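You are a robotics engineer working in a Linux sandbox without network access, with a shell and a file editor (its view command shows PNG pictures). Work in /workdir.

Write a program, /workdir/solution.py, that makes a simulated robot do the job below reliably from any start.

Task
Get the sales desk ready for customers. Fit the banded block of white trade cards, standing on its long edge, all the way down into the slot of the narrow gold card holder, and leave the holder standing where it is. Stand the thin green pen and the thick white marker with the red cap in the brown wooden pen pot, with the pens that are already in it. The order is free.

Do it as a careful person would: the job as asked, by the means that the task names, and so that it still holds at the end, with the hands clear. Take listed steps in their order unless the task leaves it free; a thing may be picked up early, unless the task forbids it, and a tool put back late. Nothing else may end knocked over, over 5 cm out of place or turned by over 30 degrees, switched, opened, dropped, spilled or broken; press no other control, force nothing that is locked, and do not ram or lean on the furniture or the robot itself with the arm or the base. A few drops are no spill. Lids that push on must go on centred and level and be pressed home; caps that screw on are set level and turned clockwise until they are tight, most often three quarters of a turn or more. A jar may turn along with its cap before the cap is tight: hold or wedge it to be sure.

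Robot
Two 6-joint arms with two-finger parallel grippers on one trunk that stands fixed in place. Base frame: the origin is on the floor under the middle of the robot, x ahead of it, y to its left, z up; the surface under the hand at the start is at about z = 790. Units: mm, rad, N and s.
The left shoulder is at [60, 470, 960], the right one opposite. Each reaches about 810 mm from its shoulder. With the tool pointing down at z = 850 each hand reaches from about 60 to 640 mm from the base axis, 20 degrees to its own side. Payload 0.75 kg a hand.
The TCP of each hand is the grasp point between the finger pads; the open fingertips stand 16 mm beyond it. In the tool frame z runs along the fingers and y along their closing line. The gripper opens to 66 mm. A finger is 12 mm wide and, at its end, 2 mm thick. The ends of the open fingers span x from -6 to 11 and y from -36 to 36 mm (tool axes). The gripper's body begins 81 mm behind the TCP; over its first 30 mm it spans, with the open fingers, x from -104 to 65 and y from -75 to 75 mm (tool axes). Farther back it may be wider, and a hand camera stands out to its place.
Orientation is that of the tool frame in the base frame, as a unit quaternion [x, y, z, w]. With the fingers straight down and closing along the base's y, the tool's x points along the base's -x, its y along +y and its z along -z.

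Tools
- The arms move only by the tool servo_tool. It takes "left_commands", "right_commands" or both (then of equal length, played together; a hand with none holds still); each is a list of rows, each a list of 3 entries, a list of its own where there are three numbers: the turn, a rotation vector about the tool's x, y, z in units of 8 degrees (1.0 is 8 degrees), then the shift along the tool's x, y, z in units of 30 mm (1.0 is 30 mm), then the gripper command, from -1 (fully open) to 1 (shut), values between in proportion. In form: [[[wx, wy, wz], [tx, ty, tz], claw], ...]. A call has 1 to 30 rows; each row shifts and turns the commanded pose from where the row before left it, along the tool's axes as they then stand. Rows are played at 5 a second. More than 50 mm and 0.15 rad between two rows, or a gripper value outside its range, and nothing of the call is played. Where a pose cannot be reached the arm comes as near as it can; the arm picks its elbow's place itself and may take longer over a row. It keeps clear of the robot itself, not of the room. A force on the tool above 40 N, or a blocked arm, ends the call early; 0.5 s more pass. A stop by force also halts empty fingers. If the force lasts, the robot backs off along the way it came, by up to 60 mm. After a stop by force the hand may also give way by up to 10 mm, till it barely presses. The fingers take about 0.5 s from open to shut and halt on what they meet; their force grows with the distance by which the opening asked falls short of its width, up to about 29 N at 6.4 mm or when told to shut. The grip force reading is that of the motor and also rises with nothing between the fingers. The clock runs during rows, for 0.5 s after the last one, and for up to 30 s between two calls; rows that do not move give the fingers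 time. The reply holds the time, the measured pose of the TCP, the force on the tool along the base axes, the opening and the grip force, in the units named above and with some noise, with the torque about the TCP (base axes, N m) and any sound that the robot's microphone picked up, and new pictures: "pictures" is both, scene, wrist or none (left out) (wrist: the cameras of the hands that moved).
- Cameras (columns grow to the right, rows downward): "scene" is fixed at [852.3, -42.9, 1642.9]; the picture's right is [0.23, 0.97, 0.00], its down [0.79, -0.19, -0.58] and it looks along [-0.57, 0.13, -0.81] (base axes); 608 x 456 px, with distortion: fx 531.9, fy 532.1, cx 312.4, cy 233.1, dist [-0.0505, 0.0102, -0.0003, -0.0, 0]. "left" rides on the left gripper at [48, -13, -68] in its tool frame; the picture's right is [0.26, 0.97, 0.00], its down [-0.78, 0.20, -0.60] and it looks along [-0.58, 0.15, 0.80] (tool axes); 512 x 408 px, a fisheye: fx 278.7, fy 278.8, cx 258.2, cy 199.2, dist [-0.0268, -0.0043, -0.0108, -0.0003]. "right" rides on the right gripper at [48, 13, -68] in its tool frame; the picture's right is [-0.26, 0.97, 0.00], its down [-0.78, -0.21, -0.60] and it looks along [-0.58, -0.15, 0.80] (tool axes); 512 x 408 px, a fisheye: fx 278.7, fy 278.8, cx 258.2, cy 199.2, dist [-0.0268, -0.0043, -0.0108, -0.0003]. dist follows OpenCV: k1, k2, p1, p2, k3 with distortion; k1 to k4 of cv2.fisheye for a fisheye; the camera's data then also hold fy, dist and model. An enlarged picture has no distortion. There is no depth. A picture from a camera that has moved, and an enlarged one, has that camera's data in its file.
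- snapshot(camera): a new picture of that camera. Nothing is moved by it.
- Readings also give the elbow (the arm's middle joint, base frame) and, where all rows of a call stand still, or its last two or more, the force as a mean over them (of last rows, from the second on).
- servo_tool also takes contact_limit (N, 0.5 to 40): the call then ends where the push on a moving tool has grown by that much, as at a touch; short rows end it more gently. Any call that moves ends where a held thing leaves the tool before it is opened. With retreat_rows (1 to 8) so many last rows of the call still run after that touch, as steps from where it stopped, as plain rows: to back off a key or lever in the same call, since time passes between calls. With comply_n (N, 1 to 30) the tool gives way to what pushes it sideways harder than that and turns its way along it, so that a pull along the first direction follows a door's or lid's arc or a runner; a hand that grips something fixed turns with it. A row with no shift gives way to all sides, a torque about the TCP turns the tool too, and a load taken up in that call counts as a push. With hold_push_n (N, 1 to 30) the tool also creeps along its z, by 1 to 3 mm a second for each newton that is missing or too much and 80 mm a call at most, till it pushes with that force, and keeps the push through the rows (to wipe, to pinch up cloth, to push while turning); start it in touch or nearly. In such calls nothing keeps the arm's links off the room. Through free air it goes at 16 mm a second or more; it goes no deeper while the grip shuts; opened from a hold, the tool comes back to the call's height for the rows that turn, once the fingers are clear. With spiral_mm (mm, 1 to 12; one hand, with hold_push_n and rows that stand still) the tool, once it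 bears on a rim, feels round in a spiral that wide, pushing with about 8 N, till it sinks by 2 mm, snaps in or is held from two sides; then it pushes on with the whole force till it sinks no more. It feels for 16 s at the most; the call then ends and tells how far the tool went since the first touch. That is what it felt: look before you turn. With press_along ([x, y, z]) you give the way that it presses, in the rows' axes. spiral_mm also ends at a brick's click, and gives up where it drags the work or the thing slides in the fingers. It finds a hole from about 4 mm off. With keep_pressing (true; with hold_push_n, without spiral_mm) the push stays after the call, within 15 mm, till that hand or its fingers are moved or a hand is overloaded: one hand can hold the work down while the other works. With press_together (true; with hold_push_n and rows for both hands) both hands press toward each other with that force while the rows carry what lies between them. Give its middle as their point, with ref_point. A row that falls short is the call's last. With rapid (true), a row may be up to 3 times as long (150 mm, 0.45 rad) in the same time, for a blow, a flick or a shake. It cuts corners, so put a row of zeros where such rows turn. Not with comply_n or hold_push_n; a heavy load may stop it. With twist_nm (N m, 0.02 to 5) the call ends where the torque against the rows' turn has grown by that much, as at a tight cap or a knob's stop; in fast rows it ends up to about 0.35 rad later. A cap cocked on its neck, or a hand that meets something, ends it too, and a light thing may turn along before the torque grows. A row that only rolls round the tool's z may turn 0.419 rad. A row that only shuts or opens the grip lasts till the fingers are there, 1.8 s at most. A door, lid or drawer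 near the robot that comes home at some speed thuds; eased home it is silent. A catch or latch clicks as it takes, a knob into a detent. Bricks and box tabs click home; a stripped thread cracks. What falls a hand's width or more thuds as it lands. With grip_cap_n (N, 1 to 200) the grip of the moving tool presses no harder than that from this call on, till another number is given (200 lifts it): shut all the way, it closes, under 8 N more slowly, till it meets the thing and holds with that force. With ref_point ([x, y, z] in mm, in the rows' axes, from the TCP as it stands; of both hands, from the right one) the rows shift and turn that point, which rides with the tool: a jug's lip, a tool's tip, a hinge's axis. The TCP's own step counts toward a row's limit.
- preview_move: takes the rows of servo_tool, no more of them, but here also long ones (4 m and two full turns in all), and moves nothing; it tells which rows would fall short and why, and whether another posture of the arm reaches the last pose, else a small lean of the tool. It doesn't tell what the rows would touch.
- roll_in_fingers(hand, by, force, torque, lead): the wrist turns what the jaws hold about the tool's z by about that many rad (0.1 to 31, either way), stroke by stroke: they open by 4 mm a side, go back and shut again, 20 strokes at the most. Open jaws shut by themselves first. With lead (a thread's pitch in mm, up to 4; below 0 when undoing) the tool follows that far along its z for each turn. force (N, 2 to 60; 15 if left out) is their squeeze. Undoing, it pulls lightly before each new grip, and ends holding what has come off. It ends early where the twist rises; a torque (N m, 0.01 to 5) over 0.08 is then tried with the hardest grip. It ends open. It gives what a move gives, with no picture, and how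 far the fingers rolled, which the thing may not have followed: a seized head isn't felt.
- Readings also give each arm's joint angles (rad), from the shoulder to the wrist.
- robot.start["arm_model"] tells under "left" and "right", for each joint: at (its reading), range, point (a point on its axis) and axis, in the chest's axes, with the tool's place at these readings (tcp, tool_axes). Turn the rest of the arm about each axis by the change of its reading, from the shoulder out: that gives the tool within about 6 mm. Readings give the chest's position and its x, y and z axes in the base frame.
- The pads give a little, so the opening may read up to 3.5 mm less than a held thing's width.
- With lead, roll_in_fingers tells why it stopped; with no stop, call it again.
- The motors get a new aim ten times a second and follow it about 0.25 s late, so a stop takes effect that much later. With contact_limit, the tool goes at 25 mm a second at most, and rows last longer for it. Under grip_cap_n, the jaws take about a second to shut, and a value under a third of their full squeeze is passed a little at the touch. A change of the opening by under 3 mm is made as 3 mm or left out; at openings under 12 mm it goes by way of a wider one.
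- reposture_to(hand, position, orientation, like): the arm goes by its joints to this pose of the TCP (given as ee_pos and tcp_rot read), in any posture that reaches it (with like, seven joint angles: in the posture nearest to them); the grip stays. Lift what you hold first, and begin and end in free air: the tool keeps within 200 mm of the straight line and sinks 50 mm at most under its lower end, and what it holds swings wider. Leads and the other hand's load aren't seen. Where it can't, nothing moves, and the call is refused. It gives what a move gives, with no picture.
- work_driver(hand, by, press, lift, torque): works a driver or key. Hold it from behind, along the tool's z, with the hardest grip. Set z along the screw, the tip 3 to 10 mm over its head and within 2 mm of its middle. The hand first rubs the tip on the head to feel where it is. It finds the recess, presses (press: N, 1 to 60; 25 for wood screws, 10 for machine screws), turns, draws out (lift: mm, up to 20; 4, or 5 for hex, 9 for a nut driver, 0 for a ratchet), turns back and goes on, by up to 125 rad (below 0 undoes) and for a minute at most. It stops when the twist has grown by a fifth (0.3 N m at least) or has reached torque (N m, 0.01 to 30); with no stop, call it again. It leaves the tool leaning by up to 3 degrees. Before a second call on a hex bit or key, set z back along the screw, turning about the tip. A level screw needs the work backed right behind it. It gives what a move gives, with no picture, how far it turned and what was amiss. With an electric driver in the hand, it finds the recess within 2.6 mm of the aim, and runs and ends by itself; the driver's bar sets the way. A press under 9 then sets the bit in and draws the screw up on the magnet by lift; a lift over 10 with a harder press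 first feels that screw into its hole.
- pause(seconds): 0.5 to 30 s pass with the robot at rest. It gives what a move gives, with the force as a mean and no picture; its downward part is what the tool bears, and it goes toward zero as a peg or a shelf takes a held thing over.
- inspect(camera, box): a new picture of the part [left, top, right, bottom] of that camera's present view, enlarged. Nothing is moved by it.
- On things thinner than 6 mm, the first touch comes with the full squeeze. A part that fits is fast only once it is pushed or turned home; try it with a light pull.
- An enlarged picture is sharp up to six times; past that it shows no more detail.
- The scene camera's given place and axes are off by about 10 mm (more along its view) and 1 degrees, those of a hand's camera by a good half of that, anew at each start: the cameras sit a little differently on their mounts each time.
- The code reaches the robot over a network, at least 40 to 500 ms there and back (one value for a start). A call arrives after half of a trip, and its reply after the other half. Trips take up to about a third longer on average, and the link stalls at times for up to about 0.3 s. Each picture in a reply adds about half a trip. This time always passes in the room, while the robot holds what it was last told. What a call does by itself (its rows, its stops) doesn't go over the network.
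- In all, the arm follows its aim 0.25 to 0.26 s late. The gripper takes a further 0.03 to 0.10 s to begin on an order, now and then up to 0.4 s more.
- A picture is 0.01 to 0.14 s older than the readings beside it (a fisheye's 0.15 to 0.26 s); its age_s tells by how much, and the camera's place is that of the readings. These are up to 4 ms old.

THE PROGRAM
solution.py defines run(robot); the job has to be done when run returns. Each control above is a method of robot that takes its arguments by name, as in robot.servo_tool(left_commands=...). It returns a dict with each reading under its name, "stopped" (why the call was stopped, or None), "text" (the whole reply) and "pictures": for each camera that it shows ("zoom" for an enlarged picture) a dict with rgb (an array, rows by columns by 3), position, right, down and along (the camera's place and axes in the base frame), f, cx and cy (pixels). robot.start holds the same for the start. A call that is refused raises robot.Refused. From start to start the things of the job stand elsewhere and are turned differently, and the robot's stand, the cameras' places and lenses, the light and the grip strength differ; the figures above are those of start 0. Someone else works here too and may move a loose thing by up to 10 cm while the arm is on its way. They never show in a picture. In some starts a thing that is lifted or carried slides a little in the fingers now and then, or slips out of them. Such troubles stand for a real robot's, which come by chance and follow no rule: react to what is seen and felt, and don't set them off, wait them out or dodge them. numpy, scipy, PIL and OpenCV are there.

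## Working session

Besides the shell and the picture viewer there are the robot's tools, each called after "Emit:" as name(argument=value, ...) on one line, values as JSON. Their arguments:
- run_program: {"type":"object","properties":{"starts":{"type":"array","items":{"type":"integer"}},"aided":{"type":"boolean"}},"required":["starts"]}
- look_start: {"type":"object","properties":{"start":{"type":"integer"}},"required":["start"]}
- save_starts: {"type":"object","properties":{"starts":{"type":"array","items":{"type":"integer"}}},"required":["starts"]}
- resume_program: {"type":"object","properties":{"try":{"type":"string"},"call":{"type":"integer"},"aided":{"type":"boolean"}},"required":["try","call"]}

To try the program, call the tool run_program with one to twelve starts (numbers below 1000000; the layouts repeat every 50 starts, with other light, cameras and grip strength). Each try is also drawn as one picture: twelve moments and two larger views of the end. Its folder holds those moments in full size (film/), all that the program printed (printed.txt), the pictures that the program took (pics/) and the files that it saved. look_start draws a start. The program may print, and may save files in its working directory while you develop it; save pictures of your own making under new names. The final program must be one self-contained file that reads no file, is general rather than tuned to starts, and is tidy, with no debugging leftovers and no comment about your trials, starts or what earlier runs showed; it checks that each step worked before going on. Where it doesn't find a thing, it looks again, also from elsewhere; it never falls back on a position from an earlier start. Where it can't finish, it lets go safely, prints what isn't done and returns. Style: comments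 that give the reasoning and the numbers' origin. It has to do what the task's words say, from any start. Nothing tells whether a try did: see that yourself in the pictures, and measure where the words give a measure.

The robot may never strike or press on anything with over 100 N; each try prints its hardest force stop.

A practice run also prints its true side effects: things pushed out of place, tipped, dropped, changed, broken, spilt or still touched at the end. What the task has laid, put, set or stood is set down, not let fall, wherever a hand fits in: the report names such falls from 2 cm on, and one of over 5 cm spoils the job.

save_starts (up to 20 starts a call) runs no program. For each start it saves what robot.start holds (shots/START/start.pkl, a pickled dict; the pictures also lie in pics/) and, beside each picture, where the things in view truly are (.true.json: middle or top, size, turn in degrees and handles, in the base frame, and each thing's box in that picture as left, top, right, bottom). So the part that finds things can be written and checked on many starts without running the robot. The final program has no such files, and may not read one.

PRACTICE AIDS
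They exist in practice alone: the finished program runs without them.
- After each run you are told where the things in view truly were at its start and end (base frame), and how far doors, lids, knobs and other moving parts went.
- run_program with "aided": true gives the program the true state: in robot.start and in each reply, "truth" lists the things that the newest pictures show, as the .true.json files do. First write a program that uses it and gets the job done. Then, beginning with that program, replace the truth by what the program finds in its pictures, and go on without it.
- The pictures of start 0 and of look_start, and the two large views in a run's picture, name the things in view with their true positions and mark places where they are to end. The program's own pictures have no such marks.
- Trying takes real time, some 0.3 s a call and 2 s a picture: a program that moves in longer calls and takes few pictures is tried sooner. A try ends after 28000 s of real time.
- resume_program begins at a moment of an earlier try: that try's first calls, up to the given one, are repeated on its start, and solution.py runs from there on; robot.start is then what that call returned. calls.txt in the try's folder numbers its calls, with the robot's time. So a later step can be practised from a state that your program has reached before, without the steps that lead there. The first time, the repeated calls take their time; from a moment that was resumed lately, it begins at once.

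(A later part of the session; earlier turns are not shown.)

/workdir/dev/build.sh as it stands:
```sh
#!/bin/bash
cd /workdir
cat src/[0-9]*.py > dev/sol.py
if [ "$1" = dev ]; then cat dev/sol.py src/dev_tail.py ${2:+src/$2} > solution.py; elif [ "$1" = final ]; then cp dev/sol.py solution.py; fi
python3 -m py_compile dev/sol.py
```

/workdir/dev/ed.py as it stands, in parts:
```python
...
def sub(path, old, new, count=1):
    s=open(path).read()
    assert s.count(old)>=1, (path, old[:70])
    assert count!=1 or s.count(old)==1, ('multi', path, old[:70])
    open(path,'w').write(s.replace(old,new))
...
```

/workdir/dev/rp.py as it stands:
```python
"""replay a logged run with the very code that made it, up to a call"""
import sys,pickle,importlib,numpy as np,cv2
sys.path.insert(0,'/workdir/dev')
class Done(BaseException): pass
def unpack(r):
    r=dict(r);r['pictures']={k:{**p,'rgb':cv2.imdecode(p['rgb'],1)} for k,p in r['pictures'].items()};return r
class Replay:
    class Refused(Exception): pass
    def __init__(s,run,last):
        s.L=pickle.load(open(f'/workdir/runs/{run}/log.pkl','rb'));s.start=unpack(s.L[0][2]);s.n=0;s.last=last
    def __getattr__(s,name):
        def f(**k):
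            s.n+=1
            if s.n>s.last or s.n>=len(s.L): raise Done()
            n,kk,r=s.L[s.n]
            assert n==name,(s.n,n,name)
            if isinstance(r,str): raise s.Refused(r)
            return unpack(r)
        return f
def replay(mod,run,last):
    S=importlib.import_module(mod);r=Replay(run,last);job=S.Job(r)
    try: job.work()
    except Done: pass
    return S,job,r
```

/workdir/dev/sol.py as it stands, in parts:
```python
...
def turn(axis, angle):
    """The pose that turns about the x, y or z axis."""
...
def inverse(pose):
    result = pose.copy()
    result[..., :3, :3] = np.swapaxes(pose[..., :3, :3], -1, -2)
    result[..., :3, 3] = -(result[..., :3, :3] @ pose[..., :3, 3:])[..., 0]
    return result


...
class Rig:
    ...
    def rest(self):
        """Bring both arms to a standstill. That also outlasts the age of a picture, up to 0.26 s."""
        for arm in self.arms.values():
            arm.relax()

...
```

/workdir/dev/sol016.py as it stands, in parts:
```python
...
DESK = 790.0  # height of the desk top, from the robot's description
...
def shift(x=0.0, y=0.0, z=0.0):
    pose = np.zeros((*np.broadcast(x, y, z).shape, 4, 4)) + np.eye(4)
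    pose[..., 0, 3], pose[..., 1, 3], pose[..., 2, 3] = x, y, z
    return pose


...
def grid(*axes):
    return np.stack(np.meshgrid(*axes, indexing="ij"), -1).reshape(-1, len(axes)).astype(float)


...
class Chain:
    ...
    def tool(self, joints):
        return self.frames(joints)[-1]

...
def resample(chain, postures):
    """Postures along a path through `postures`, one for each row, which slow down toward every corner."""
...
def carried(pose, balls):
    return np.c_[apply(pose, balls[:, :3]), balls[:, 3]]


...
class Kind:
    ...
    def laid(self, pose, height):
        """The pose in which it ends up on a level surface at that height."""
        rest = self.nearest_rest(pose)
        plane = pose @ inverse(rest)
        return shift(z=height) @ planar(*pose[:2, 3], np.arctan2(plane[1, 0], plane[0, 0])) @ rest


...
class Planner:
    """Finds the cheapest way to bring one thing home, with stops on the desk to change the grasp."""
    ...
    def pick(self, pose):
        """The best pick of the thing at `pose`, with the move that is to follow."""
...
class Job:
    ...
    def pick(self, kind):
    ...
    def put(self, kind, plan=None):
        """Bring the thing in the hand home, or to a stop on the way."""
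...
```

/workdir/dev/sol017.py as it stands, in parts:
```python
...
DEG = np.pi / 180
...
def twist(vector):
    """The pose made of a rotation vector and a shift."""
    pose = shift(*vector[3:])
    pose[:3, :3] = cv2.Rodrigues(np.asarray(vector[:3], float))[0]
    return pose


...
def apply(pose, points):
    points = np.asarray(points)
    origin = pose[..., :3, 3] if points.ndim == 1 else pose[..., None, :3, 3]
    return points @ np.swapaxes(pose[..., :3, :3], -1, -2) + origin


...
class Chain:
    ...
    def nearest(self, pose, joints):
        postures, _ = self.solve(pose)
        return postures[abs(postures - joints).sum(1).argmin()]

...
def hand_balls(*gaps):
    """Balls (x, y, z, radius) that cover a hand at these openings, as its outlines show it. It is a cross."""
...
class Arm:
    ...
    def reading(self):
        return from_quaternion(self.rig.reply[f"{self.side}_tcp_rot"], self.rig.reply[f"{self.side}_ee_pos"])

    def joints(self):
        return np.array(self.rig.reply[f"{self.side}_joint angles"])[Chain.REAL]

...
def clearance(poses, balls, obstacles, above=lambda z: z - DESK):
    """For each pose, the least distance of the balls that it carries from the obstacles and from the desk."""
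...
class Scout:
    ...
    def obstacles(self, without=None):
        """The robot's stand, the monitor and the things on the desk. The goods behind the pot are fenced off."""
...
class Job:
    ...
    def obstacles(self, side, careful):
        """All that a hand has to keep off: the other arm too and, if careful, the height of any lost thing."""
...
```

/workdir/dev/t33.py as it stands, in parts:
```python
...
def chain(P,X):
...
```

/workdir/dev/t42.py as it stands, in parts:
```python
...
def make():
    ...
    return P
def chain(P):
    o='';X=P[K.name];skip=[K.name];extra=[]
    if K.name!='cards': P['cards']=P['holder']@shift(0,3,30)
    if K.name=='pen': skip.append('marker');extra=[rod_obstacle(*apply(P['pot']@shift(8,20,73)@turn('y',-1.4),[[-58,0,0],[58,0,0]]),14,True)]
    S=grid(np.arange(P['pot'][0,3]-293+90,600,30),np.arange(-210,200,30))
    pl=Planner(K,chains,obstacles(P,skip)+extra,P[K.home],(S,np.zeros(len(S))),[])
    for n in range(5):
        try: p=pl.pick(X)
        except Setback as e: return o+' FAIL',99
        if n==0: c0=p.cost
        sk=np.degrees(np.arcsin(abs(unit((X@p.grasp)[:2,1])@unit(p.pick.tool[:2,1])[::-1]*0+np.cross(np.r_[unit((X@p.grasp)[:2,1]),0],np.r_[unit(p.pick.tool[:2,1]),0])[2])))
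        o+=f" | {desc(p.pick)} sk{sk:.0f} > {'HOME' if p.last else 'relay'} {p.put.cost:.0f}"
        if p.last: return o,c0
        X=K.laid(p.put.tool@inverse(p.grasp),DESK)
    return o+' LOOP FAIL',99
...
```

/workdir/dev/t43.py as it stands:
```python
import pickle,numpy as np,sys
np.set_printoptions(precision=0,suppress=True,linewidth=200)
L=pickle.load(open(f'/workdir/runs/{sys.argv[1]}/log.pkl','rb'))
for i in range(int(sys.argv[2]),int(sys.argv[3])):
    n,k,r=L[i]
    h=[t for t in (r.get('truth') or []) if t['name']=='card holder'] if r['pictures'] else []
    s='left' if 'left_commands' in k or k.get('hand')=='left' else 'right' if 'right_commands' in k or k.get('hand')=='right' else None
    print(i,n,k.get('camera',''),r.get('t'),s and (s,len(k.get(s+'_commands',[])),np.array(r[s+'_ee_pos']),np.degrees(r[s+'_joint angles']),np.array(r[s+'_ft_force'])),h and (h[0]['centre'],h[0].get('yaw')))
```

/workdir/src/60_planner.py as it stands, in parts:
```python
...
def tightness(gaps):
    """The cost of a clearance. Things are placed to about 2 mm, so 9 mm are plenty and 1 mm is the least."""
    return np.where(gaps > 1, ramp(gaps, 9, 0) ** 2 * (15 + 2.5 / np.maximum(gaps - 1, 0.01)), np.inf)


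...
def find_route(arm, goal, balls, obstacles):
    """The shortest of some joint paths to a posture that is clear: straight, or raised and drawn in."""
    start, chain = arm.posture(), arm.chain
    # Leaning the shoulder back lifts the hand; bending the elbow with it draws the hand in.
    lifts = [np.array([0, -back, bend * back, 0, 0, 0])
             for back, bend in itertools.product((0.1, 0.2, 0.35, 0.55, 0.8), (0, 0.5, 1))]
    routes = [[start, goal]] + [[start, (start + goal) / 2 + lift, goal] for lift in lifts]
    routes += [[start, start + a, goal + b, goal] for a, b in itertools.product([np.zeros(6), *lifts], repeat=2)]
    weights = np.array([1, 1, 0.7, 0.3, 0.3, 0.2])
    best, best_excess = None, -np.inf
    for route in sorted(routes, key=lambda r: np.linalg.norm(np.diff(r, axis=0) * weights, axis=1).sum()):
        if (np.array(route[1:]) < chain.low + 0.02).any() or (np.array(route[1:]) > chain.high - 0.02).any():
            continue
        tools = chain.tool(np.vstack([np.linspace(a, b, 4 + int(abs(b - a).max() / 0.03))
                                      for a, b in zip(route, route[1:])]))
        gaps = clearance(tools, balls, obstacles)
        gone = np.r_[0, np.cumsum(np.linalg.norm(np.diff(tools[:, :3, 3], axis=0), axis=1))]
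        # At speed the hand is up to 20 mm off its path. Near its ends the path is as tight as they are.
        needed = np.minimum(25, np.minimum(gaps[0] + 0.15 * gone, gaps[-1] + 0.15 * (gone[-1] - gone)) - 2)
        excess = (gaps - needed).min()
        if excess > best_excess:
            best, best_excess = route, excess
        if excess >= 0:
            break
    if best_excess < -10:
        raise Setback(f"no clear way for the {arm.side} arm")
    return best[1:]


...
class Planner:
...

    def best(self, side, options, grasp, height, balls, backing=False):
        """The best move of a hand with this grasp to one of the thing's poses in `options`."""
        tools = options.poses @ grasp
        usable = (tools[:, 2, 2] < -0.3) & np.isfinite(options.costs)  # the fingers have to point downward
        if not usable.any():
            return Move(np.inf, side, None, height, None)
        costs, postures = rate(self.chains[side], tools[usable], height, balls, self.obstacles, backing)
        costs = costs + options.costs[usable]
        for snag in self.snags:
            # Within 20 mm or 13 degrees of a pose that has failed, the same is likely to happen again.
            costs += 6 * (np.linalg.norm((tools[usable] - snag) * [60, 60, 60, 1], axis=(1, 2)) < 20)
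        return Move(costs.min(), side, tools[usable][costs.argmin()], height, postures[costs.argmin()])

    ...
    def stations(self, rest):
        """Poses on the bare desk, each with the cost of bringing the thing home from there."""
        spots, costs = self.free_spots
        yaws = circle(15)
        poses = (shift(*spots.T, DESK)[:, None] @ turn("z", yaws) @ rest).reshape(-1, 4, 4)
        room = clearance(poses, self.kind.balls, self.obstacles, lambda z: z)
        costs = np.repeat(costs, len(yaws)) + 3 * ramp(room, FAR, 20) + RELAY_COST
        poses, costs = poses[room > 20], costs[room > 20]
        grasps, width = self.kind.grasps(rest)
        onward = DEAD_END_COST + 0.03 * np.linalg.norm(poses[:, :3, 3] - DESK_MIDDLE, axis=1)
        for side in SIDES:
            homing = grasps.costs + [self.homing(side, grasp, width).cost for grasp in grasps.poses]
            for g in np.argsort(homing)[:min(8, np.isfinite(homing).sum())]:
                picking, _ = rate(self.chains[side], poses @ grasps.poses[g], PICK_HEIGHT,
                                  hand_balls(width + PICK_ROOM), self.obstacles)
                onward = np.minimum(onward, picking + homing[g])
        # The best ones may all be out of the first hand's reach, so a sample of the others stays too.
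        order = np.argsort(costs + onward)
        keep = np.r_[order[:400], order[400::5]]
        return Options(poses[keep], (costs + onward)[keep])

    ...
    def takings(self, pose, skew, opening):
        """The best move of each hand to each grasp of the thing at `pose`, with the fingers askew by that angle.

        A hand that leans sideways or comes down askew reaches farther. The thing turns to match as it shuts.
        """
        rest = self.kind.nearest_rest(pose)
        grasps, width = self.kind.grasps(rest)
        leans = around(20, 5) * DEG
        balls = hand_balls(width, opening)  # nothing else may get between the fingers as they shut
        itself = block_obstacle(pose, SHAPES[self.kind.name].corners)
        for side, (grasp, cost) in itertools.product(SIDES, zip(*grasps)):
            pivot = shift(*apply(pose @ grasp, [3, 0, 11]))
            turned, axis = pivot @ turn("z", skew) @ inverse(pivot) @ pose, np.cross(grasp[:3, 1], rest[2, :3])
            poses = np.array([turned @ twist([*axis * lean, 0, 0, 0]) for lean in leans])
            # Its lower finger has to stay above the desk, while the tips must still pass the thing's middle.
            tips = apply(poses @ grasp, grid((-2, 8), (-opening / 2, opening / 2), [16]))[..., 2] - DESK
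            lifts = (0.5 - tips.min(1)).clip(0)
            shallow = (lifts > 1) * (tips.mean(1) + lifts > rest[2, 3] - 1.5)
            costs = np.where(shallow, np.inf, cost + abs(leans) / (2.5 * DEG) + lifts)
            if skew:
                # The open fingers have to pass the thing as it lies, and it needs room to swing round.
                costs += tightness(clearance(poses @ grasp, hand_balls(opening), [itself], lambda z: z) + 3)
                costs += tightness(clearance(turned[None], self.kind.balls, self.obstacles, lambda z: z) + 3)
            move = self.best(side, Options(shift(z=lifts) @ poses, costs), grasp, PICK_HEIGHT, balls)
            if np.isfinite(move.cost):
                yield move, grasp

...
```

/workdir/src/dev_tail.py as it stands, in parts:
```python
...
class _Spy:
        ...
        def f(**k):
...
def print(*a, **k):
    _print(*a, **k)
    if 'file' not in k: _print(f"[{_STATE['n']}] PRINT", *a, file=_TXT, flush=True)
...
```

View /workdir/dev/m44.png

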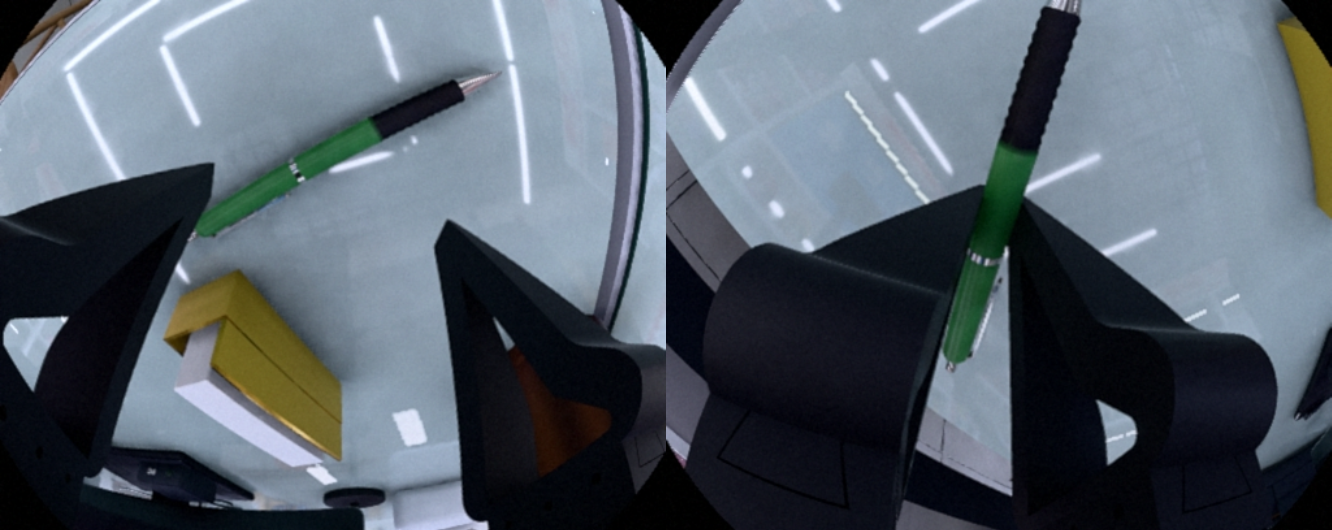

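```bash
cd /workdir && for s in 81 84; do echo == $s; grep -v "hidden\|#[0-9]* \|off \[\|MONITOR\|grip [a-z]* [1-9]" runs/017_start$s/dev.txt | cut -c1-175; done; grep -h -A4 "FORCED" runs/017_start{34,85}/dev.txt | grep "PLAN" | cut -c1-170; grep -h "HELD" runs/017_start{34,85}/dev.txt
```

```text
== 81
[39 86s] STOPPED servo_tool stopped in row 6 (right hand): the force on the tool passed its limit at 40 N (the readings are from after the stop); the commanded pose is now the
[39] PRINT Setback: the right arm was stopped: stopped in row 6 (right hand): the force on the tool passed its limit at 40 N (the readings are from after the stop); the comman
[80 188s] PREPARED spots 105 
[84 188s] PLAN cards 21.3 open 40 r 6.4 p[ 612. -102.  839.] tilt50 hd85 q[51. 63. 92.] | relay r 14.9 p[500.  54. 839.] tilt50 hd75 q[ 46.  34. 118.]
[93 213s] lowered right [-0.7  1.   0.4] 0.3deg F [7.5, 1.6, 4.4] misses 2.1/-0 0.5/1 1.2/0
[95 216s] grip right 0 -> 19.2
[100 223s] HELD cards gap 19.0 axis in tool [-64.6  -0.2 -76.3]
[104 232s] lowered right [-1.4 -0.1 -1.9] 0.4deg F [-17.3, -14.2, 7.1] misses 1.1/-4 0.8/3 0.7/0 1.2/-0 1.4/-2
[108 239s] LET GO cards False
[114 240s] PLAN cards 7.2 open 40 l 0.6 p[511. 102. 844.] tilt10 hd-103 q[  9.  82. 111.] | HOME l 6.7 p[598. 188. 848.] tilt16 hd-18 q[  -3.   70. -119.]
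[125 274s] lowered left [-0.2 -0.  -0.7] 0.4deg F [6.3, -4.7, 5.2] misses 1.2/0 0.7/1 0.8/1 0.7/-1 0.7/-1
[127 277s] grip left 0 -> 18.9
[136 292s] HELD cards gap 18.9 axis in tool [98.1 -0.  19.4]
[138 300s] lowered left [-1.   0.5 -1.7] 0.4deg F [3.6, -0.3, 5.4] misses 0.7/0 1.2/5 1.1/-2
[142 301s] HELD cards gap 18.9 axis in tool [98.1  0.2 19.4]
[145 310s] lowered left [ 0.1 -1.   0.9] 0.2deg F [-0.1, -1.3, 5.6] misses 0.5/-1 0.5/-1 1.0/1
[149 317s] LET GO cards [ 0.1 -2.1 36.2]
[158 326s] VOTE seated 54.0 [ 0.   3.5 30. ] raised 42.0
[158 326s] IS_HOME cards True [ 0.   3.5 30. ]
[170 352s] POTPENS 15-27 114-114 162-324 doubt 2.776123046875
[170 352s] FORCED SKEW 30
[170 352s] PLAN marker 28.5 open 46 r 0.1 p[ 553. -331.  807.] tilt0 hd21 q[ 0. 69. -5.] | relay r 12.5 p[ 511. -123.  806.] tilt0 hd15 q[ -0.  81. 113.]
[178 381s] lowered right [ 0.4 -0.5 -0.8] 0.3deg F [4.6, 0.4, 5.3] misses 1.1/1 0.6/1 1.4/-2 0.7/-1
[180 384s] grip right 0 -> 15.5
[186 393s] HELD marker gap 15.5 axis in tool [-100.    -0.     1.7]
[190 403s] lowered right [-1.7  0.3 -1.4] 0.6deg F [-9.9, -6.2, 3.6] misses 1.1/-1 0.5/-1 1.2/0 0.9/0 1.8/-1
[194 410s] LET GO marker False
[198 411s] POTPENS 15-27 114-114 162-324 doubt 2.70965576171875
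[198 411s] PLAN marker 5.4 open 37 l 2.5 p[493. -58. 803.] tilt45 hd-75 q[ 38.  35. 125.] | HOME l 2.9 p[664. 327. 942.] tilt45 hd-24 q[ 12.  54. -11.]
[207 436s] PLAN marker 5.3 open 37 l 2.4 p[451.  24. 803.] tilt45 hd-78 q[60. 30. 95.] | HOME l 2.9 p[664. 327. 942.] tilt45 hd-24 q[ 12.  54. -11.]
[215 458s] lowered left [ 0.6 -0.4 -0. ] 0.2deg F [-11.8, 11.6, 8.5] misses 0.8/1 0.8/-1 1.1/-1 1.1/-1 0.7/-3 0.7/-0
[217 461s] grip left 0 -> 15.5
[225 472s] HELD marker gap 15.5 axis in tool [65.5 -0.2 75.5]
[231 487s] lowered left [-0.1  0.4 -1.6] 0.1deg F [5.1, -0.7, 7.3] misses 1.1/2 1.0/-0 1.1/4 1.3/-1 1.1/1 0.6/3 0.5/-2
[235 488s] HELD marker gap 15.5 axis in tool [65.6 -0.  75.5]
[242 504s] lowered left [1.  1.1 0.8] 0.3deg F [4.8, -0.4, 5.8] misses 0.5/1 0.9/-1 0.9/-2 0.8/-1 0.6/-0 0.6/0 1.5/1
[246 512s] LET GO marker [10.4 24.3 87.9]
[253 520s] IS_HOME marker True [10.4 24.3 73.5]
[264 541s] POTPENS 21-24 84-87 114-117 195-207 270-273 291-294 doubt 1.96875
[264 541s] FORCED SKEW 45
[264 541s] PLAN pen 32.3 open 44 l 0.0 p[450. 218. 807.] tilt0 hd-41 q[ 0. 62. -8.] | relay l 13.3 p[483. 163. 806.] tilt0 hd-30 q[ -0.  71. -84.]
[273 563s] lowered left [ 0.7  0.5 -0.1] 0.3deg F [3.9, -1.1, 7.9] misses 1.2/3 1.0/0 1.1/-2 0.6/1 0.9/-0
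[275 566s] grip left 0 -> 8.8
[280 574s] HELD pen gap 8.7 axis in tool [100.   -0.9   0.2]
[284 583s] lowered left [0.4 0.5 2.1] 0.3deg F [-2.2, 2.3, 10.9] misses 1.2/-0 2.0/1 0.7/-0 0.6/2 0.6/2
[288 591s] LET GO pen False
[292 592s] POTPENS 21-24 84-87 114-114 195-207 270-273 291-294 doubt 1.2734375
[292 592s] PLAN pen 4.0 open 30 l 2.5 p[483. 165. 808.] tilt30 hd60 q[-29.  81. 113.] | HOME l 1.5 p[619. 319. 924.] tilt65 hd-35 q[ 63.  29. 107.]
[302 618s] lowered left [ 0.4 -0.6  1.1] 0.2deg F [1.3, -3.1, 6.1] misses 1.1/-1 0.2/-1 1.1/-2 0.5/-1 0.7/1
[304 620s] grip left 0 -> 8.8
[306 625s] STOPPED servo_tool stopped in row 1 (left hand): the held thing left the tool; the commanded pose is now the measured one
[306] PRINT Setback: the left arm was stopped: stopped in row 1 (left hand): the held thing left the tool; the commanded pose is now the measured one.
[310 629s] POTPENS 21-24 84-87 114-114 195-207 270-273 291-294 doubt 1.115234375
[317 644s] PLAN pen 4.0 open 30 l 2.5 p[480. 161. 808.] tilt30 hd61 q[-29.  82. 114.] | HOME l 1.5 p[619. 319. 925.] tilt65 hd-35 q[ 63.  29. 106.]
[325 666s] lowered left [-0.2  0.1  0.8] 0.3deg F [3.9, -5.3, 8.2] misses 1.2/-1 0.7/-2 0.6/1
[327 668s] grip left 0 -> 9.8
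[335 681s] HELD pen gap 8.5 axis in tool [-84.8   0.1  53. ]
[339 692s] lowered left [-0.3  0.   0.4] 0.3deg F [3.2, -0.1, 5.8] misses 1.3/0 0.8/0 0.7/2 0.7/1 0.6/0
[342 693s] HELD pen gap 8.5 axis in tool [-84.9   0.3  52.9]
[349 708s] lowered left [-0.2  1.   0.4] 0.2deg F [4.5, -0.7, 4.7] misses 1.0/-0 1.0/0 0.7/-2 0.7/-0 0.9/-1 1.3/1 1.0/0
[353 715s] LET GO pen [-24.7  12.4  81.1]
[361 727s] IS_HOME pen True [-24.7  12.4  77. ]
[369 735s] VOTE seated 55.0 [ 0.   3.5 30. ] raised 45.0
[369 735s] IS_HOME cards True [ 0.   3.5 30. ]
[375 746s] IS_HOME marker True [10.4 24.3 73.5]
[377] PRINT Done and seen: cards in the holder.
[377] PRINT Done and seen: marker in the pot.
[377] PRINT Done and seen: pen in the pot.
[377 757s] END real 1981 cpu 96 MB 333
== 84
[46 94s] PREPARED spots 111 
[51 94s] PLAN cards 7.1 open 40 r 0.2 p[ 433. -172.  844.] tilt10 hd-79 q[ -9.  77. -56.] | HOME r 6.9 p[449.   4. 848.] tilt16 hd33 q[ -5.  73. 149.]
[58 117s] lowered right [-0.   0.4  0.9] 0.4deg F [3.6, 2.8, 5.4] misses 0.9/1 0.8/1
[60 120s] grip right 0 -> 18.9
[69 132s] HELD cards gap 18.9 axis in tool [-98.4  -0.2 -17.9]
[71 139s] lowered right [ 1.1 -0.3  0.5] 0.4deg F [3.9, 5.3, 6.3] misses 0.9/-1 1.0/1 1.2/1
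[75 140s] HELD cards gap 18.9 axis in tool [-98.4  -0.2 -17.6]
[79 149s] lowered right [0.4 0.4 1.3] 0.3deg F [3.1, 4.3, 6.5] misses 1.2/-1 0.9/1 0.6/-0 0.5/1
[83 156s] LET GO cards [-0.8 -2.5 32.5]
[93 166s] VOTE seated 64.0 [ 0.   3.5 30. ] raised 42.0
[93 166s] IS_HOME cards True [ 0.   3.5 30. ]
[103 185s] POTPENS 18-27 114-117 198-207 291-294 doubt 2.1484375
[103 185s] FORCED SKEW 15
[103 185s] PLAN marker 28.1 open 42 r 0.0 p[ 551. -429.  807.] tilt0 hd68 q[  0.  66. -63.] | relay r 15.1 p[ 483. -152.  806.] tilt0 hd60 q[ 0. 72. 67.]
[111 204s] lowered right [-0.1 -1.3 -1.1] 0.2deg F [3.5, 2.2, 5.8] misses 1.3/4 1.5/-0 1.3/-0 1.3/-1
[113 206s] grip right 0 -> 15.6
[119 214s] HELD marker gap 15.4 axis in tool [-100.    -0.1    1.2]
[123 223s] lowered right [ 0.2 -0.2  0.3] 0.2deg F [3.3, 1.7, 7.9] misses 0.8/-1 0.7/1 0.4/0 1.2/-1 0.3/0
[127 231s] LET GO marker False
[131 232s] POTPENS 18-27 114-117 198-207 291-294 doubt 1.990234375
[131 232s] PLAN marker 6.9 open 37 l 4.5 p[ 424. -118.  803.] tilt45 hd-30 q[ -39.   41. -122.] | HOME l 2.4 p[669. 229. 933.] tilt45 hd-23 q[ 2. 57.  2.]
[143 262s] lowered left [-0.5 -0.3  0.6] 0.2deg F [-8.0, 17.8, 6.1] misses 1.1/-1 0.4/1 2.0/-5 1.6/-0 0.8/0 0.6/1
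[145 264s] grip left 0 -> 15.6
[154 277s] HELD marker gap 15.4 axis in tool [62.8  0.8 77.8]
[154 277s] ONWARD True l 11.0 p[664. 231. 933.] tilt40 hd-25 q[ 3. 69.  2.]
[161 286s] HELD marker gap 15.4 axis in tool [62.8  0.6 77.8]
[164 294s] lowered left [ 0.1  1.  -0.4] 0.3deg F [30.6, -11.3, 7.3] misses 1.4/-3 1.2/-3 0.6/-1 1.0/-0
[168 295s] HELD marker gap 15.4 axis in tool [63.1  0.8 77.6]
[175 309s] lowered left [1.4 0.1 3.5] 0.7deg F [-1.6, 2.5, 7.0] misses 1.2/-1 0.7/-0 0.9/2 1.2/1 1.7/-0 2.2/5 1.4/4
[179 316s] LET GO marker [ 6.3 24.2 81. ]
[186 323s] IS_HOME marker True [ 6.3 24.2 73.5]
[197 342s] POTPENS 12-12 72-75 138-147 192-201 225-225 285-294 doubt 2.51953125
[197 342s] FORCED SKEW 45
[197 342s] PLAN pen 40.6 open 44 l 2.5 p[567.  81. 805.] tilt30 hd-22 q[ -13.   43. -154.] | relay l 19.1 p[572. 106. 805.] tilt30 hd-15 q[ -17.   43. -146.]
[202 354s] PLAN pen 29.0 open 30 l 9.9 p[519.  53. 809.] tilt10 hd-69 q[ 5. 80. 63.] | relay l 19.0 p[486. 168. 806.] tilt0 hd150 q[ 0. 71. 95.]
[212 380s] lowered left [ 0.6 -0.4  1.2] 0.2deg F [0.3, -0.9, 6.2] misses 1.1/-3 0.6/-2 1.6/-6 0.5/2 0.7/1
[214 382s] grip left 0 -> 11.3
[219 390s] HELD pen gap 11.3 axis in tool [-99.1   0.1  13.2]
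[219 390s] ONWARD False l 19.1 p[522. 132. 809.] tilt8 hd-15 q[-3. 69. 23.]
[224 402s] HELD pen gap 10.8 axis in tool [-99.2   0.3  13. ]
[228 410s] lowered left [1.  0.9 0.1] 0.5deg F [2.7, -2.1, 5.0] misses 1.0/-0 1.7/0 0.7/-0 0.9/1 1.4/0
[232 417s] LET GO pen False
[236 418s] POTPENS 12-12 75-75 138-147 192-201 225-225 285-294 doubt 1.7509765625
[236 418s] PLAN pen 12.0 open 30 l 2.5 p[513. 135. 805.] tilt30 hd-14 q[ -24.   34. -136.] | HOME l 9.5 p[683. 189. 941.] tilt55 hd-15 q[-14.  47.  16.]
[244 438s] lowered left [ 0.2 -0.5  0.7] 0.3deg F [1.1, -1.4, 4.7] misses 1.6/1 1.0/-1 1.1/-1 1.3/0 0.7/1
[246 440s] grip left 0 -> 8.7
[255 454s] HELD pen gap 8.7 axis in tool [83.4 -0.2 55.1]
[259 464s] lowered left [ 0.2  0.4 -0.5] 0.3deg F [29.4, -14.2, 7.2] misses 0.6/0 1.6/-1 0.9/-2 0.5/-2 0.5/-0
[263 465s] HELD pen gap 8.7 axis in tool [83.9 -0.2 54.5]
[270 479s] lowered left [-0.6 -1.  -0.2] 0.3deg F [1.8, -1.3, 4.7] misses 1.1/0 0.5/-0 0.9/3 0.9/1 1.9/1 1.4/0 1.1/-0
[274 486s] LET GO pen [ 24.7 -12.9  89.4]
[286 497s] hunt failed pen scene
[287 497s] hunt failed pen left
[288 497s] hunt failed pen right
[288 497s] hunt failed pen scene
[288 497s] hunt failed pen left
[288 497s] hunt failed pen right
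[288 497s] IS_HOME pen False [ 24.7 -12.9  77. ]
[298 510s] VOTE seated 64.0 [ 0.   3.5 30. ] raised 42.0
[298 510s] IS_HOME cards True [ 0.   3.5 30. ]
[306 523s] IS_HOME marker True [ 6.3 24.2 73.5]
[308] PRINT Done and seen: cards in the holder.
[308] PRINT Done and seen: marker in the pot.
[308 532s] END real 1459 cpu 67 MB 300
[99 161s] PLAN marker 27.8 open 42 r 0.1 p[ 551. -429.  807.] tilt0 hd67 q[  0.  66. -63.] | relay r 14.7 p[ 483. -152.  806.] tilt0 hd60 q[ 0. 72. 67.]
[194 305s] PLAN pen 39.8 open 44 l 2.5 p[567.  81. 805.] tilt30 hd-22 q[ -13.   43. -154.] | relay l 18.3 p[572. 106. 805.] tilt30 hd-15 q[ -18.   43. -146.]
[106 165s] PLAN marker 25.7 open 42 r 0.1 p[ 454. -212.  807.] tilt0 hd95 q[  0.  63. -62.] | relay r 12.6 p[ 513. -122.  806.] tilt0 hd60 q[ 0. 82. 68.]
[195 299s] PLAN pen 32.8 open 44 l 0.0 p[432. 113. 807.] tilt0 hd-167 q[ 0. 70. 56.] | relay l 13.8 p[508. 207. 806.] tilt0 hd-30 q[ -0.  70. -90.]
[67 119s] HELD cards gap 18.8 axis in tool [98.6  0.3 16.8]
[72 124s] HELD cards gap 18.8 axis in tool [98.6  0.4 16.5]
[114 191s] HELD marker gap 15.7 axis in tool [-100.     1.    -0.2]
[150 247s] HELD marker gap 15.4 axis in tool [60.8 -0.2 79.4]
[157 256s] HELD marker gap 15.4 axis in tool [60.9 -0.3 79.3]
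[165 265s] HELD marker gap 15.4 axis in tool [61.  -0.  79.3]
[208 327s] HELD pen gap 8.7 axis in tool [88.1  1.9 47.2]
[240 369s] HELD pen gap 8.7 axis in tool [85.4  0.1 52.1]
[248 377s] HELD pen gap 8.7 axis in tool [85.6  0.3 51.7]
[70 117s] HELD cards gap 19.5 axis in tool [-65.    1.1  76. ]
[75 123s] HELD cards gap 19.6 axis in tool [-65.1   1.1  75.9]
[121 194s] HELD marker gap 15.6 axis in tool [-100.     1.3   -0.3]
[156 249s] HELD marker gap 15.4 axis in tool [70.2  0.1 71.2]
[164 257s] HELD marker gap 15.4 axis in tool [70.4  0.1 71. ]
[211 328s] HELD pen gap 8.5 axis in tool [99.9  0.2  4.6]
[243 377s] HELD pen gap 10.9 axis in tool [-86.4   0.6  50.3]
[250 386s] HELD pen gap 10.9 axis in tool [-86.5   1.   50.2]
```

```bash
cd /workdir && python3 dev/t43.py 017_start81 30 43 | sed 's/array//g' | cut -c1-200; cat > dev/t45.py <<'EOF'
from rp import *
import sol017 as S
from sol017 import *
np.set_printoptions(precision=0,suppress=True,linewidth=200)
_,job,r=replay('sol017','017_start81',38)
arm=job.arms['right'];k=r.L[39][1]['right_commands'];T=arm.reading();q=arm.joints();O=job.obstacles('right',False)
for w,t,c in k[:12]:
    T=T@twist(np.r_[np.array(w)*8*DEG,np.array(t)*30]);q=arm.chain.nearest(T,q)
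    print(T[:3,3],np.degrees(q),'gap',clearance(T[None],hand_balls(66),O),'spare',605.9-np.linalg.norm(apply(T,[0,0,-199.7])-arm.chain.shoulder))
print(r.L[39][2]['text'][:1500]); print(job.scout.monitor[:3,3])
EOF
cd dev; OMP_NUM_THREADS=1 timeout 300 python3 t45.py | cut -c1-200
```

```text
30 servo_tool  73.0 ('right', 21, ([548., -18., 910.]), ([ 40.,  50.,   0.,  46.,  12.,  55., -53.]), ([-23., -19.,  -1.])) []
31 servo_tool  74.1 ('left', 1, ([ 288.,  363., 1039.]), ([ -4., -33.,   0., 133.,  41.,  71., -85.]), ([-2., -2., -4.])) []
32 servo_tool  75.5 ('right', 1, ([549., -18., 913.]), ([ 40.,  50.,   0.,  45.,  12.,  56., -53.]), ([-4., -3., -1.])) []
33 inspect right None None ([613.0, 189.0, 817.0], -149.0)
34 inspect right None None ([613.0, 189.0, 817.0], -149.0)
35 servo_tool  80.7 ('right', 11, ([413., 122., 915.]), ([ 65.,  56.,   0.,  36., -25.,  57.,  26.]), ([-14., -33.,  -3.])) []
36 servo_tool  82.1 ('right', 1, ([414., 122., 915.]), ([ 65.,  56.,   0.,  36., -25.,  57.,  27.]), ([10., 22.,  2.])) []
37 inspect right None None ([613.0, 189.0, 817.0], -149.0)
38 inspect right None None ([613.0, 189.0, 817.0], -149.0)
39 servo_tool  86.1 ('right', 28, ([422., 119., 911.]), ([ 63.,  55.,   0.,  37., -20.,  54.,  34.]), ([ 2.,  2., -1.])) []
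40 pause  88.2 None []
41 inspect scene None None ([613.0, 189.0, 817.0], -149.0)
42 inspect scene None None ([613.0, 189.0, 817.0], -149.0)
[416. 122. 928.] [ 65.  55.  36. -25.  57.  27.] gap [40.] spare 14.54675235797356
[417. 121. 927.] [ 65.  54.  37. -24.  56.  28.] gap [40.] spare 14.83372808563081
[419. 120. 926.] [ 64.  54.  37. -23.  56.  30.] gap [40.] spare 15.291686128149308
[423. 118. 924.] [ 63.  54.  38. -20.  55.  33.] gap [40.] spare 16.034663793880327
[427. 115. 923.] [ 62.  54.  38. -17.  54.  36.] gap [40.] spare 16.92200838611518
[431. 113. 921.] [ 61.  53.  39. -14.  53.  40.] gap [40.] spare 17.824386192231714
[435. 111. 921.] [ 60.  53.  40. -11.  52.  43.] gap [40.] spare 18.741996230975246
[439. 109. 921.] [59. 52. 41. -8. 51. 47.] gap [40.] spare 19.674580082511056
[443. 106. 921.] [58. 52. 41. -5. 50. 50.] gap [40.] spare 20.62214584147091
[448. 104. 922.] [57. 52. 42. -3. 49. 53.] gap [40.] spare 21.58460386823299
[452. 102. 923.] [55. 51. 43.  0. 48. 56.] gap [40.] spare 22.561947131930992
[457.  99. 924.] [54. 51. 43.  3. 47. 60.] gap [40.] spare 23.55408970374981
t: 86.1
left_ee_pos: [289.0, 363.5, 1040.0]
left_tcp_rot: [0.541, 0.768, -0.19, 0.286]
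left_ft_force: [0.0, 0.0, -1.3]
left_ft_torque: [0.03, -0.15, 0.1]
left_finger_gap: 65.9
left_grip_force: 0.0
left_joint angles: [-0.075, -0.574, 0.0, 2.318, 0.709, 1.25, -1.485]
left_elbow: [-52.0, 462.0, 1244.1]
right_ee_pos: [421.8, 119.4, 910.7]
right_tcp_rot: [-0.289, 0.901, 0.103, 0.306]
right_ft_force: [1.9, 2.4, -0.6]
right_ft_torque: [0.35, -0.06, 0.08]
right_finger_gap: 65.9
right_grip_force: 0.1
right_joint angles: [1.1, 0.963, 0.0, 0.653, -0.342, 0.949, 0.595]
right_elbow: [186.9, -220.2, 1081.9]
right joints allow a turn about the tool's z of: [2.443, -3.491]
chest position: [-0.1, 0.1, 960.1]
chest axes: [[1.0, 0.0, 0.0], [0.0, 1.0, 0.0], [0.0, 0.0, 1.0]]
stops so far: 1, the hardest at 40 N
stopped in row 6 (right hand): the force on the tool passed its limit at 40 N (the readings are from after the stop); the commanded pose is now the measured one
[ 770. -130.  790.]
```

```bash
cd /workdir && cat > /tmp/e.py <<'EOF'
import sys; sys.path.insert(0,'dev')
from ed import *
p='src/60_planner.py'
sub(p,'''            turned, axis = pivot @ turn("z", skew) @ inverse(pivot) @ pose, np.cross(grasp[:3, 1], rest[2, :3])
            poses = np.array([turned @ twist([*axis * lean, 0, 0, 0]) for lean in leans])
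''','''            swing = pivot @ turn("z", np.linspace(0, skew, 13)) @ inverse(pivot) @ pose
            axis = np.cross(grasp[:3, 1], rest[2, :3])
            poses = np.array([swing[-1] @ twist([*axis * lean, 0, 0, 0]) for lean in leans])
''')
sub(p,'''            if skew:
                # The open fingers have to pass the thing as it lies, and it needs room to swing round.
                costs += tightness(clearance(poses @ grasp, hand_balls(opening), [itself], lambda z: z) + 3)
                costs += tightness(clearance(turned[None], self.kind.balls, self.obstacles, lambda z: z) + 3)
''','''            # The shutting fingers swing the thing hard enough to fling aside what it meets: that gets 4 mm more.
            on_the_way, in_the_end = (self.room(each) for each in (swing, poses))
            least = np.minimum(on_the_way.min(), in_the_end)
            costs += np.where(least < on_the_way[0] - 0.5, tightness(least - 4), 0)
            if skew:  # the open fingers have to pass the thing as it lies
                costs += tightness(clearance(poses @ grasp, hand_balls(opening), [itself], lambda z: z) + 3)
''')
sub(p,'''    def best(self, side, options''','''    def room(self, poses):
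        """The clearance of the thing itself in each of these poses. The desk, which it lies on, doesn't count."""
        return clearance(poses, self.kind.balls, self.obstacles, lambda z: z)

    def best(self, side, options''')
sub(p,'''room = clearance(poses, self.kind.balls, self.obstacles, lambda z: z)''','''room = self.room(poses)''')
sub(p,'''        gone = np.r_[0, np.cumsum(np.linalg.norm(np.diff(tools[:, :3, 3], axis=0), axis=1))]
''','''        # The way gone also counts the tool's turning, by what it does to the end of a pen that it holds.
        gone = np.r_[0, np.cumsum(np.linalg.norm(np.diff(tools, axis=0) * [70, 70, 70, 1], axis=(1, 2)))]
''')
EOF
python3 /tmp/e.py && bash dev/build.sh && python3 dev/lint.py | grep -v "^free\|unused local"; cd dev; export OMP_NUM_THREADS=1; timeout 100 python3 t40.py | head -1; (timeout 450 python3 t42.py sol 2 150 pen m > o1.txt; timeout 100 python3 t42.py sol 2 120 cards m >> o1.txt) & (timeout 330 python3 t42.py sol 3 200 pen m > o2.txt; timeout 220 python3 t33.py 5 30 >> o2.txt); wait; cat o1.txt o2.txt | cut -c1-170
```

```text
unused top: ['run']
unused attrs: []
30.52283699305481 l 5.6 t45 l0 hd8 l 11.9 t45 l0 hd-120 False
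0 [663. 200.] [684.  80.] 141 hol [467.  57.] 41  | l 9.3 t45 l0 hd6 sk45 > relay 13 | l 3.3 t30 l0 hd-150 sk0 > HOME 2
9 [663. 250.] [653. 107.] -42 hol [525. 145.] 30  | l 2.7 t30 l0 hd-12 sk30 > relay 11 | l 2.5 t30 l0 hd-30 sk0 > HOME 2
11 [663. 250.] [662. 146.] -144 hol [479. -56.] 35  | l 10.3 t45 l0 hd21 sk15 > relay 12 | l 2.5 t30 l0 hd60 sk0 > HOME 2
112 [613. 250.] [628. 100.] 26 hol [448. 150.] 29  | l 4.8 t30 l0 hd11 sk15 > relay 11 | l 2.5 t30 l0 hd-45 sk0 > HOME 2
139 [663. 200.] [584.  47.] 71 hol [612. -48.] 34  | l 6.2 t45 l0 hd-79 sk30 > relay 12 | l 2.6 t30 l0 hd45 sk0 > HOME 2
pen fail 0 of 150 pct [ 5.  8. 12. 15.] 265s
51 [563. 250.] [571. 147.] 139 hol [450.  79.] 34  | l 3.6 t30 l0 hd4 sk45 > relay 11 | l 2.5 t30 l0 hd75 sk0 > HOME 1
61 [663. 300.] [663. 124.] 91 hol [500. 157.] 39  | l 8.4 t45 l0 hd-59 sk30 > relay 15 | l 5.6 t30 l0 hd-15 sk0 > HOME 2
172 [663. 300.] [693. 194.] 157 hol [562. -29.] 35  | l 7.5 t45 l0 hd7 sk30 > relay 11 | l 2.5 t30 l0 hd60 sk0 > HOME 2
24 [ 387. -133.]  | r 1+15 t45>45 N | r 0+8 t55>38 HOME 2s
4 [ 449. -145.]  | r 0+16 t35>55 N | r 0+8 t55>38 HOME 2s
29 [350.  62.]  | l 0+15 t35>55 N | r 0+8 t55>38 HOME 2s
19 [ 325. -169.]  | r 0+15 t35>55 N | r 0+8 t55>38 HOME 2s
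20 [544.  35.]  | r 1+16 t45>45 N | l 0+8 t55>37 HOME 1s
16 [400.  67.]  | r 21+15 t35>55 N | l 0+8 t55>38 HOME 6s
26 [570. -31.]  | l 1+15 t35>55 N | l 0+8 t55>38 HOME 1s
8 [446. -94.]  | r 0+15 t35>55 N | r 0+8 t55>38 HOME 2s
15 [461. -23.]  | l 0+16 t35>55 N | l 0+8 t55>38 HOME 2s
15 [ 474. -118.]  | r 0+16 t35>55 N | l 0+8 t55>38 HOME 2s
20 [440. -12.]  | l 3+16 t35>55 N | l 0+8 t55>37 HOME 1s
10 [ 366. -150.]  | r 0+15 t35>55 N | r 0+8 t55>38 HOME 2s
25 [ 417. -108.]  | r 0+15 t35>55 N | r 0+8 t55>38 HOME 2s
11 [ 606. -103.]  | r 5+40 t35>55 N | r 0+30 t55>35 E | r 3+20 t20>29 HOME 8s
14 [453. -84.]  | r 0+15 t35>55 N | r 0+8 t55>38 HOME 2s
25 [ 370. -168.]  | r 0+15 t35>55 N | r 0+8 t55>38 HOME 2s
10 [373. -55.]  FAIL 3s
18 [ 472. -131.]  | r 0+15 t35>55 N | r 0+8 t55>38 HOME 2s
2 [ 567. -130.]  | r 2+16 t35>55 N | r 0+8 t45>47 HOME 1s
29 [347. -17.]  | l 0+15 t35>55 N | l 0+8 t55>38 HOME 2s
25 [ 357. -235.]  | r 0+15 t35>55 N | r 0+8 t55>38 HOME 2s
5 [507. -48.]  | l 0+15 t35>55 N | l 0+8 t55>38 HOME 1s
14 [458.  -3.]  | r 0+15 t35>55 N | r 0+8 t55>38 HOME 2s
15 [ 548. -108.]  | r 0+16 t35>55 N | l 0+8 t55>38 HOME 1s
7 [391.  -1.]  | r 0+16 t35>55 N | l 0+8 t55>37 HOME 2s
11 [ 595. -149.]  | r 0+40 t35>55 N | r 0+30 t55>35 E | r 3+20 t20>29 HOME 8s
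9 [493.  92.]  | l 0+15 t35>55 N | l 0+8 t55>38 HOME 2s
11 [514. -89.]  | r 1+40 t35>55 N | r 0+30 t55>35 E | r 3+20 t20>29 HOME 9s
10 [ 428. -225.]  | r 0+15 t35>55 N | r 0+8 t55>38 HOME 2s
20 [515.  -8.]  | r 0+16 t35>55 N | l 0+8 t55>37 HOME 1s
```

```bash
cd /workdir/dev && python3 - <<'EOF'
s=open('t42.py').read()
s=s[:s.index('def chain(P):')]+'''
import sol016
class A:
    def __init__(s,side,q): s.side,s.q,s.chain=side,q,chains[side]
    def posture(s): return s.q
def judge(f,side,a,b,balls,O):
    try: r=[a]+list(f(A(side,a),b,balls,O))
    except (Setback,sol016.Setback): return -99,0
    T=chains[side].tool(np.vstack([np.linspace(u,v,40) for u,v in zip(r,r[1:])]));g=clearance(T,balls,O,lambda z:z)
    return g.min(),len(resample(chains[side],r))
R_=[];t0=time.time();fails=0
for n in range(int(sys.argv[3])):
    P=make();X=P[K.name];skip=[K.name]
    if K.name!='cards': P['cards']=P['holder']@shift(0,3,30)
    S=grid(np.arange(P['pot'][0,3]-293+90,600,30),np.arange(-210,200,30));O=obstacles(P,skip)
    pl=Planner(K,chains,O,P[K.home],(S,np.zeros(len(S))),[])
    for _ in range(3):
        try: p=pl.pick(X)
        except Setback: fails+=1;break
        balls=np.vstack([hand_balls(p.width),carried(inverse(p.grasp),K.balls)])
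        a=judge(sol016.find_route,p.pick.side,p.pick.posture,p.put.posture,balls,O);b=judge(find_route,p.pick.side,p.pick.posture,p.put.posture,balls,O)
        R_.append(a+b)
        if p.last: break
        X=K.laid(p.put.tool@inverse(p.grasp),DESK)
R_=np.array(R_);print(K.name,len(R_),'plan fails',fails,'old min',np.sort(R_[:,0])[:8],'rows',R_[:,1].mean().round(),'new min',np.sort(R_[:,2])[:8],'rows',R_[:,3].mean().round(),f'{time.time()-t0:.0f}s')
'''
open('t46.py','w').write(s)
EOF
export OMP_NUM_THREADS=1; (timeout 300 python3 t46.py sol 7 120 pen m; timeout 250 python3 t46.py sol 7 120 cards m) > o1.txt 2>&1 & timeout 540 python3 t46.py sol 7 70 marker m > o2.txt 2>&1; wait; cat o1.txt o2.txt
```

```text
pen 128 plan fails 1 old min [11. 11. 11. 11. 12. 12. 13. 13.] rows 37.0 new min [11. 11. 11. 11. 12. 12. 13. 13.] rows 37.0 181s
cards 133 plan fails 0 old min [16. 18. 18. 19. 19. 19. 19. 19.] rows 21.0 new min [16. 18. 18. 19. 19. 19. 19. 19.] rows 21.0 115s
marker 134 plan fails 0 old min [15. 26. 26. 26. 26. 26. 26. 26.] rows 29.0 new min [15. 26. 26. 26. 26. 26. 26. 26.] rows 29.0 261s
```

```bash
cd /workdir && bash dev/build.sh final && cp dev/sol.py dev/sol018.py && cp -r src dev/src_018 && md5sum solution.py && grep -c "" solution.py
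```

```text
79ee27a804638ad08f26c1f8acea7a19  solution.py
2044
```

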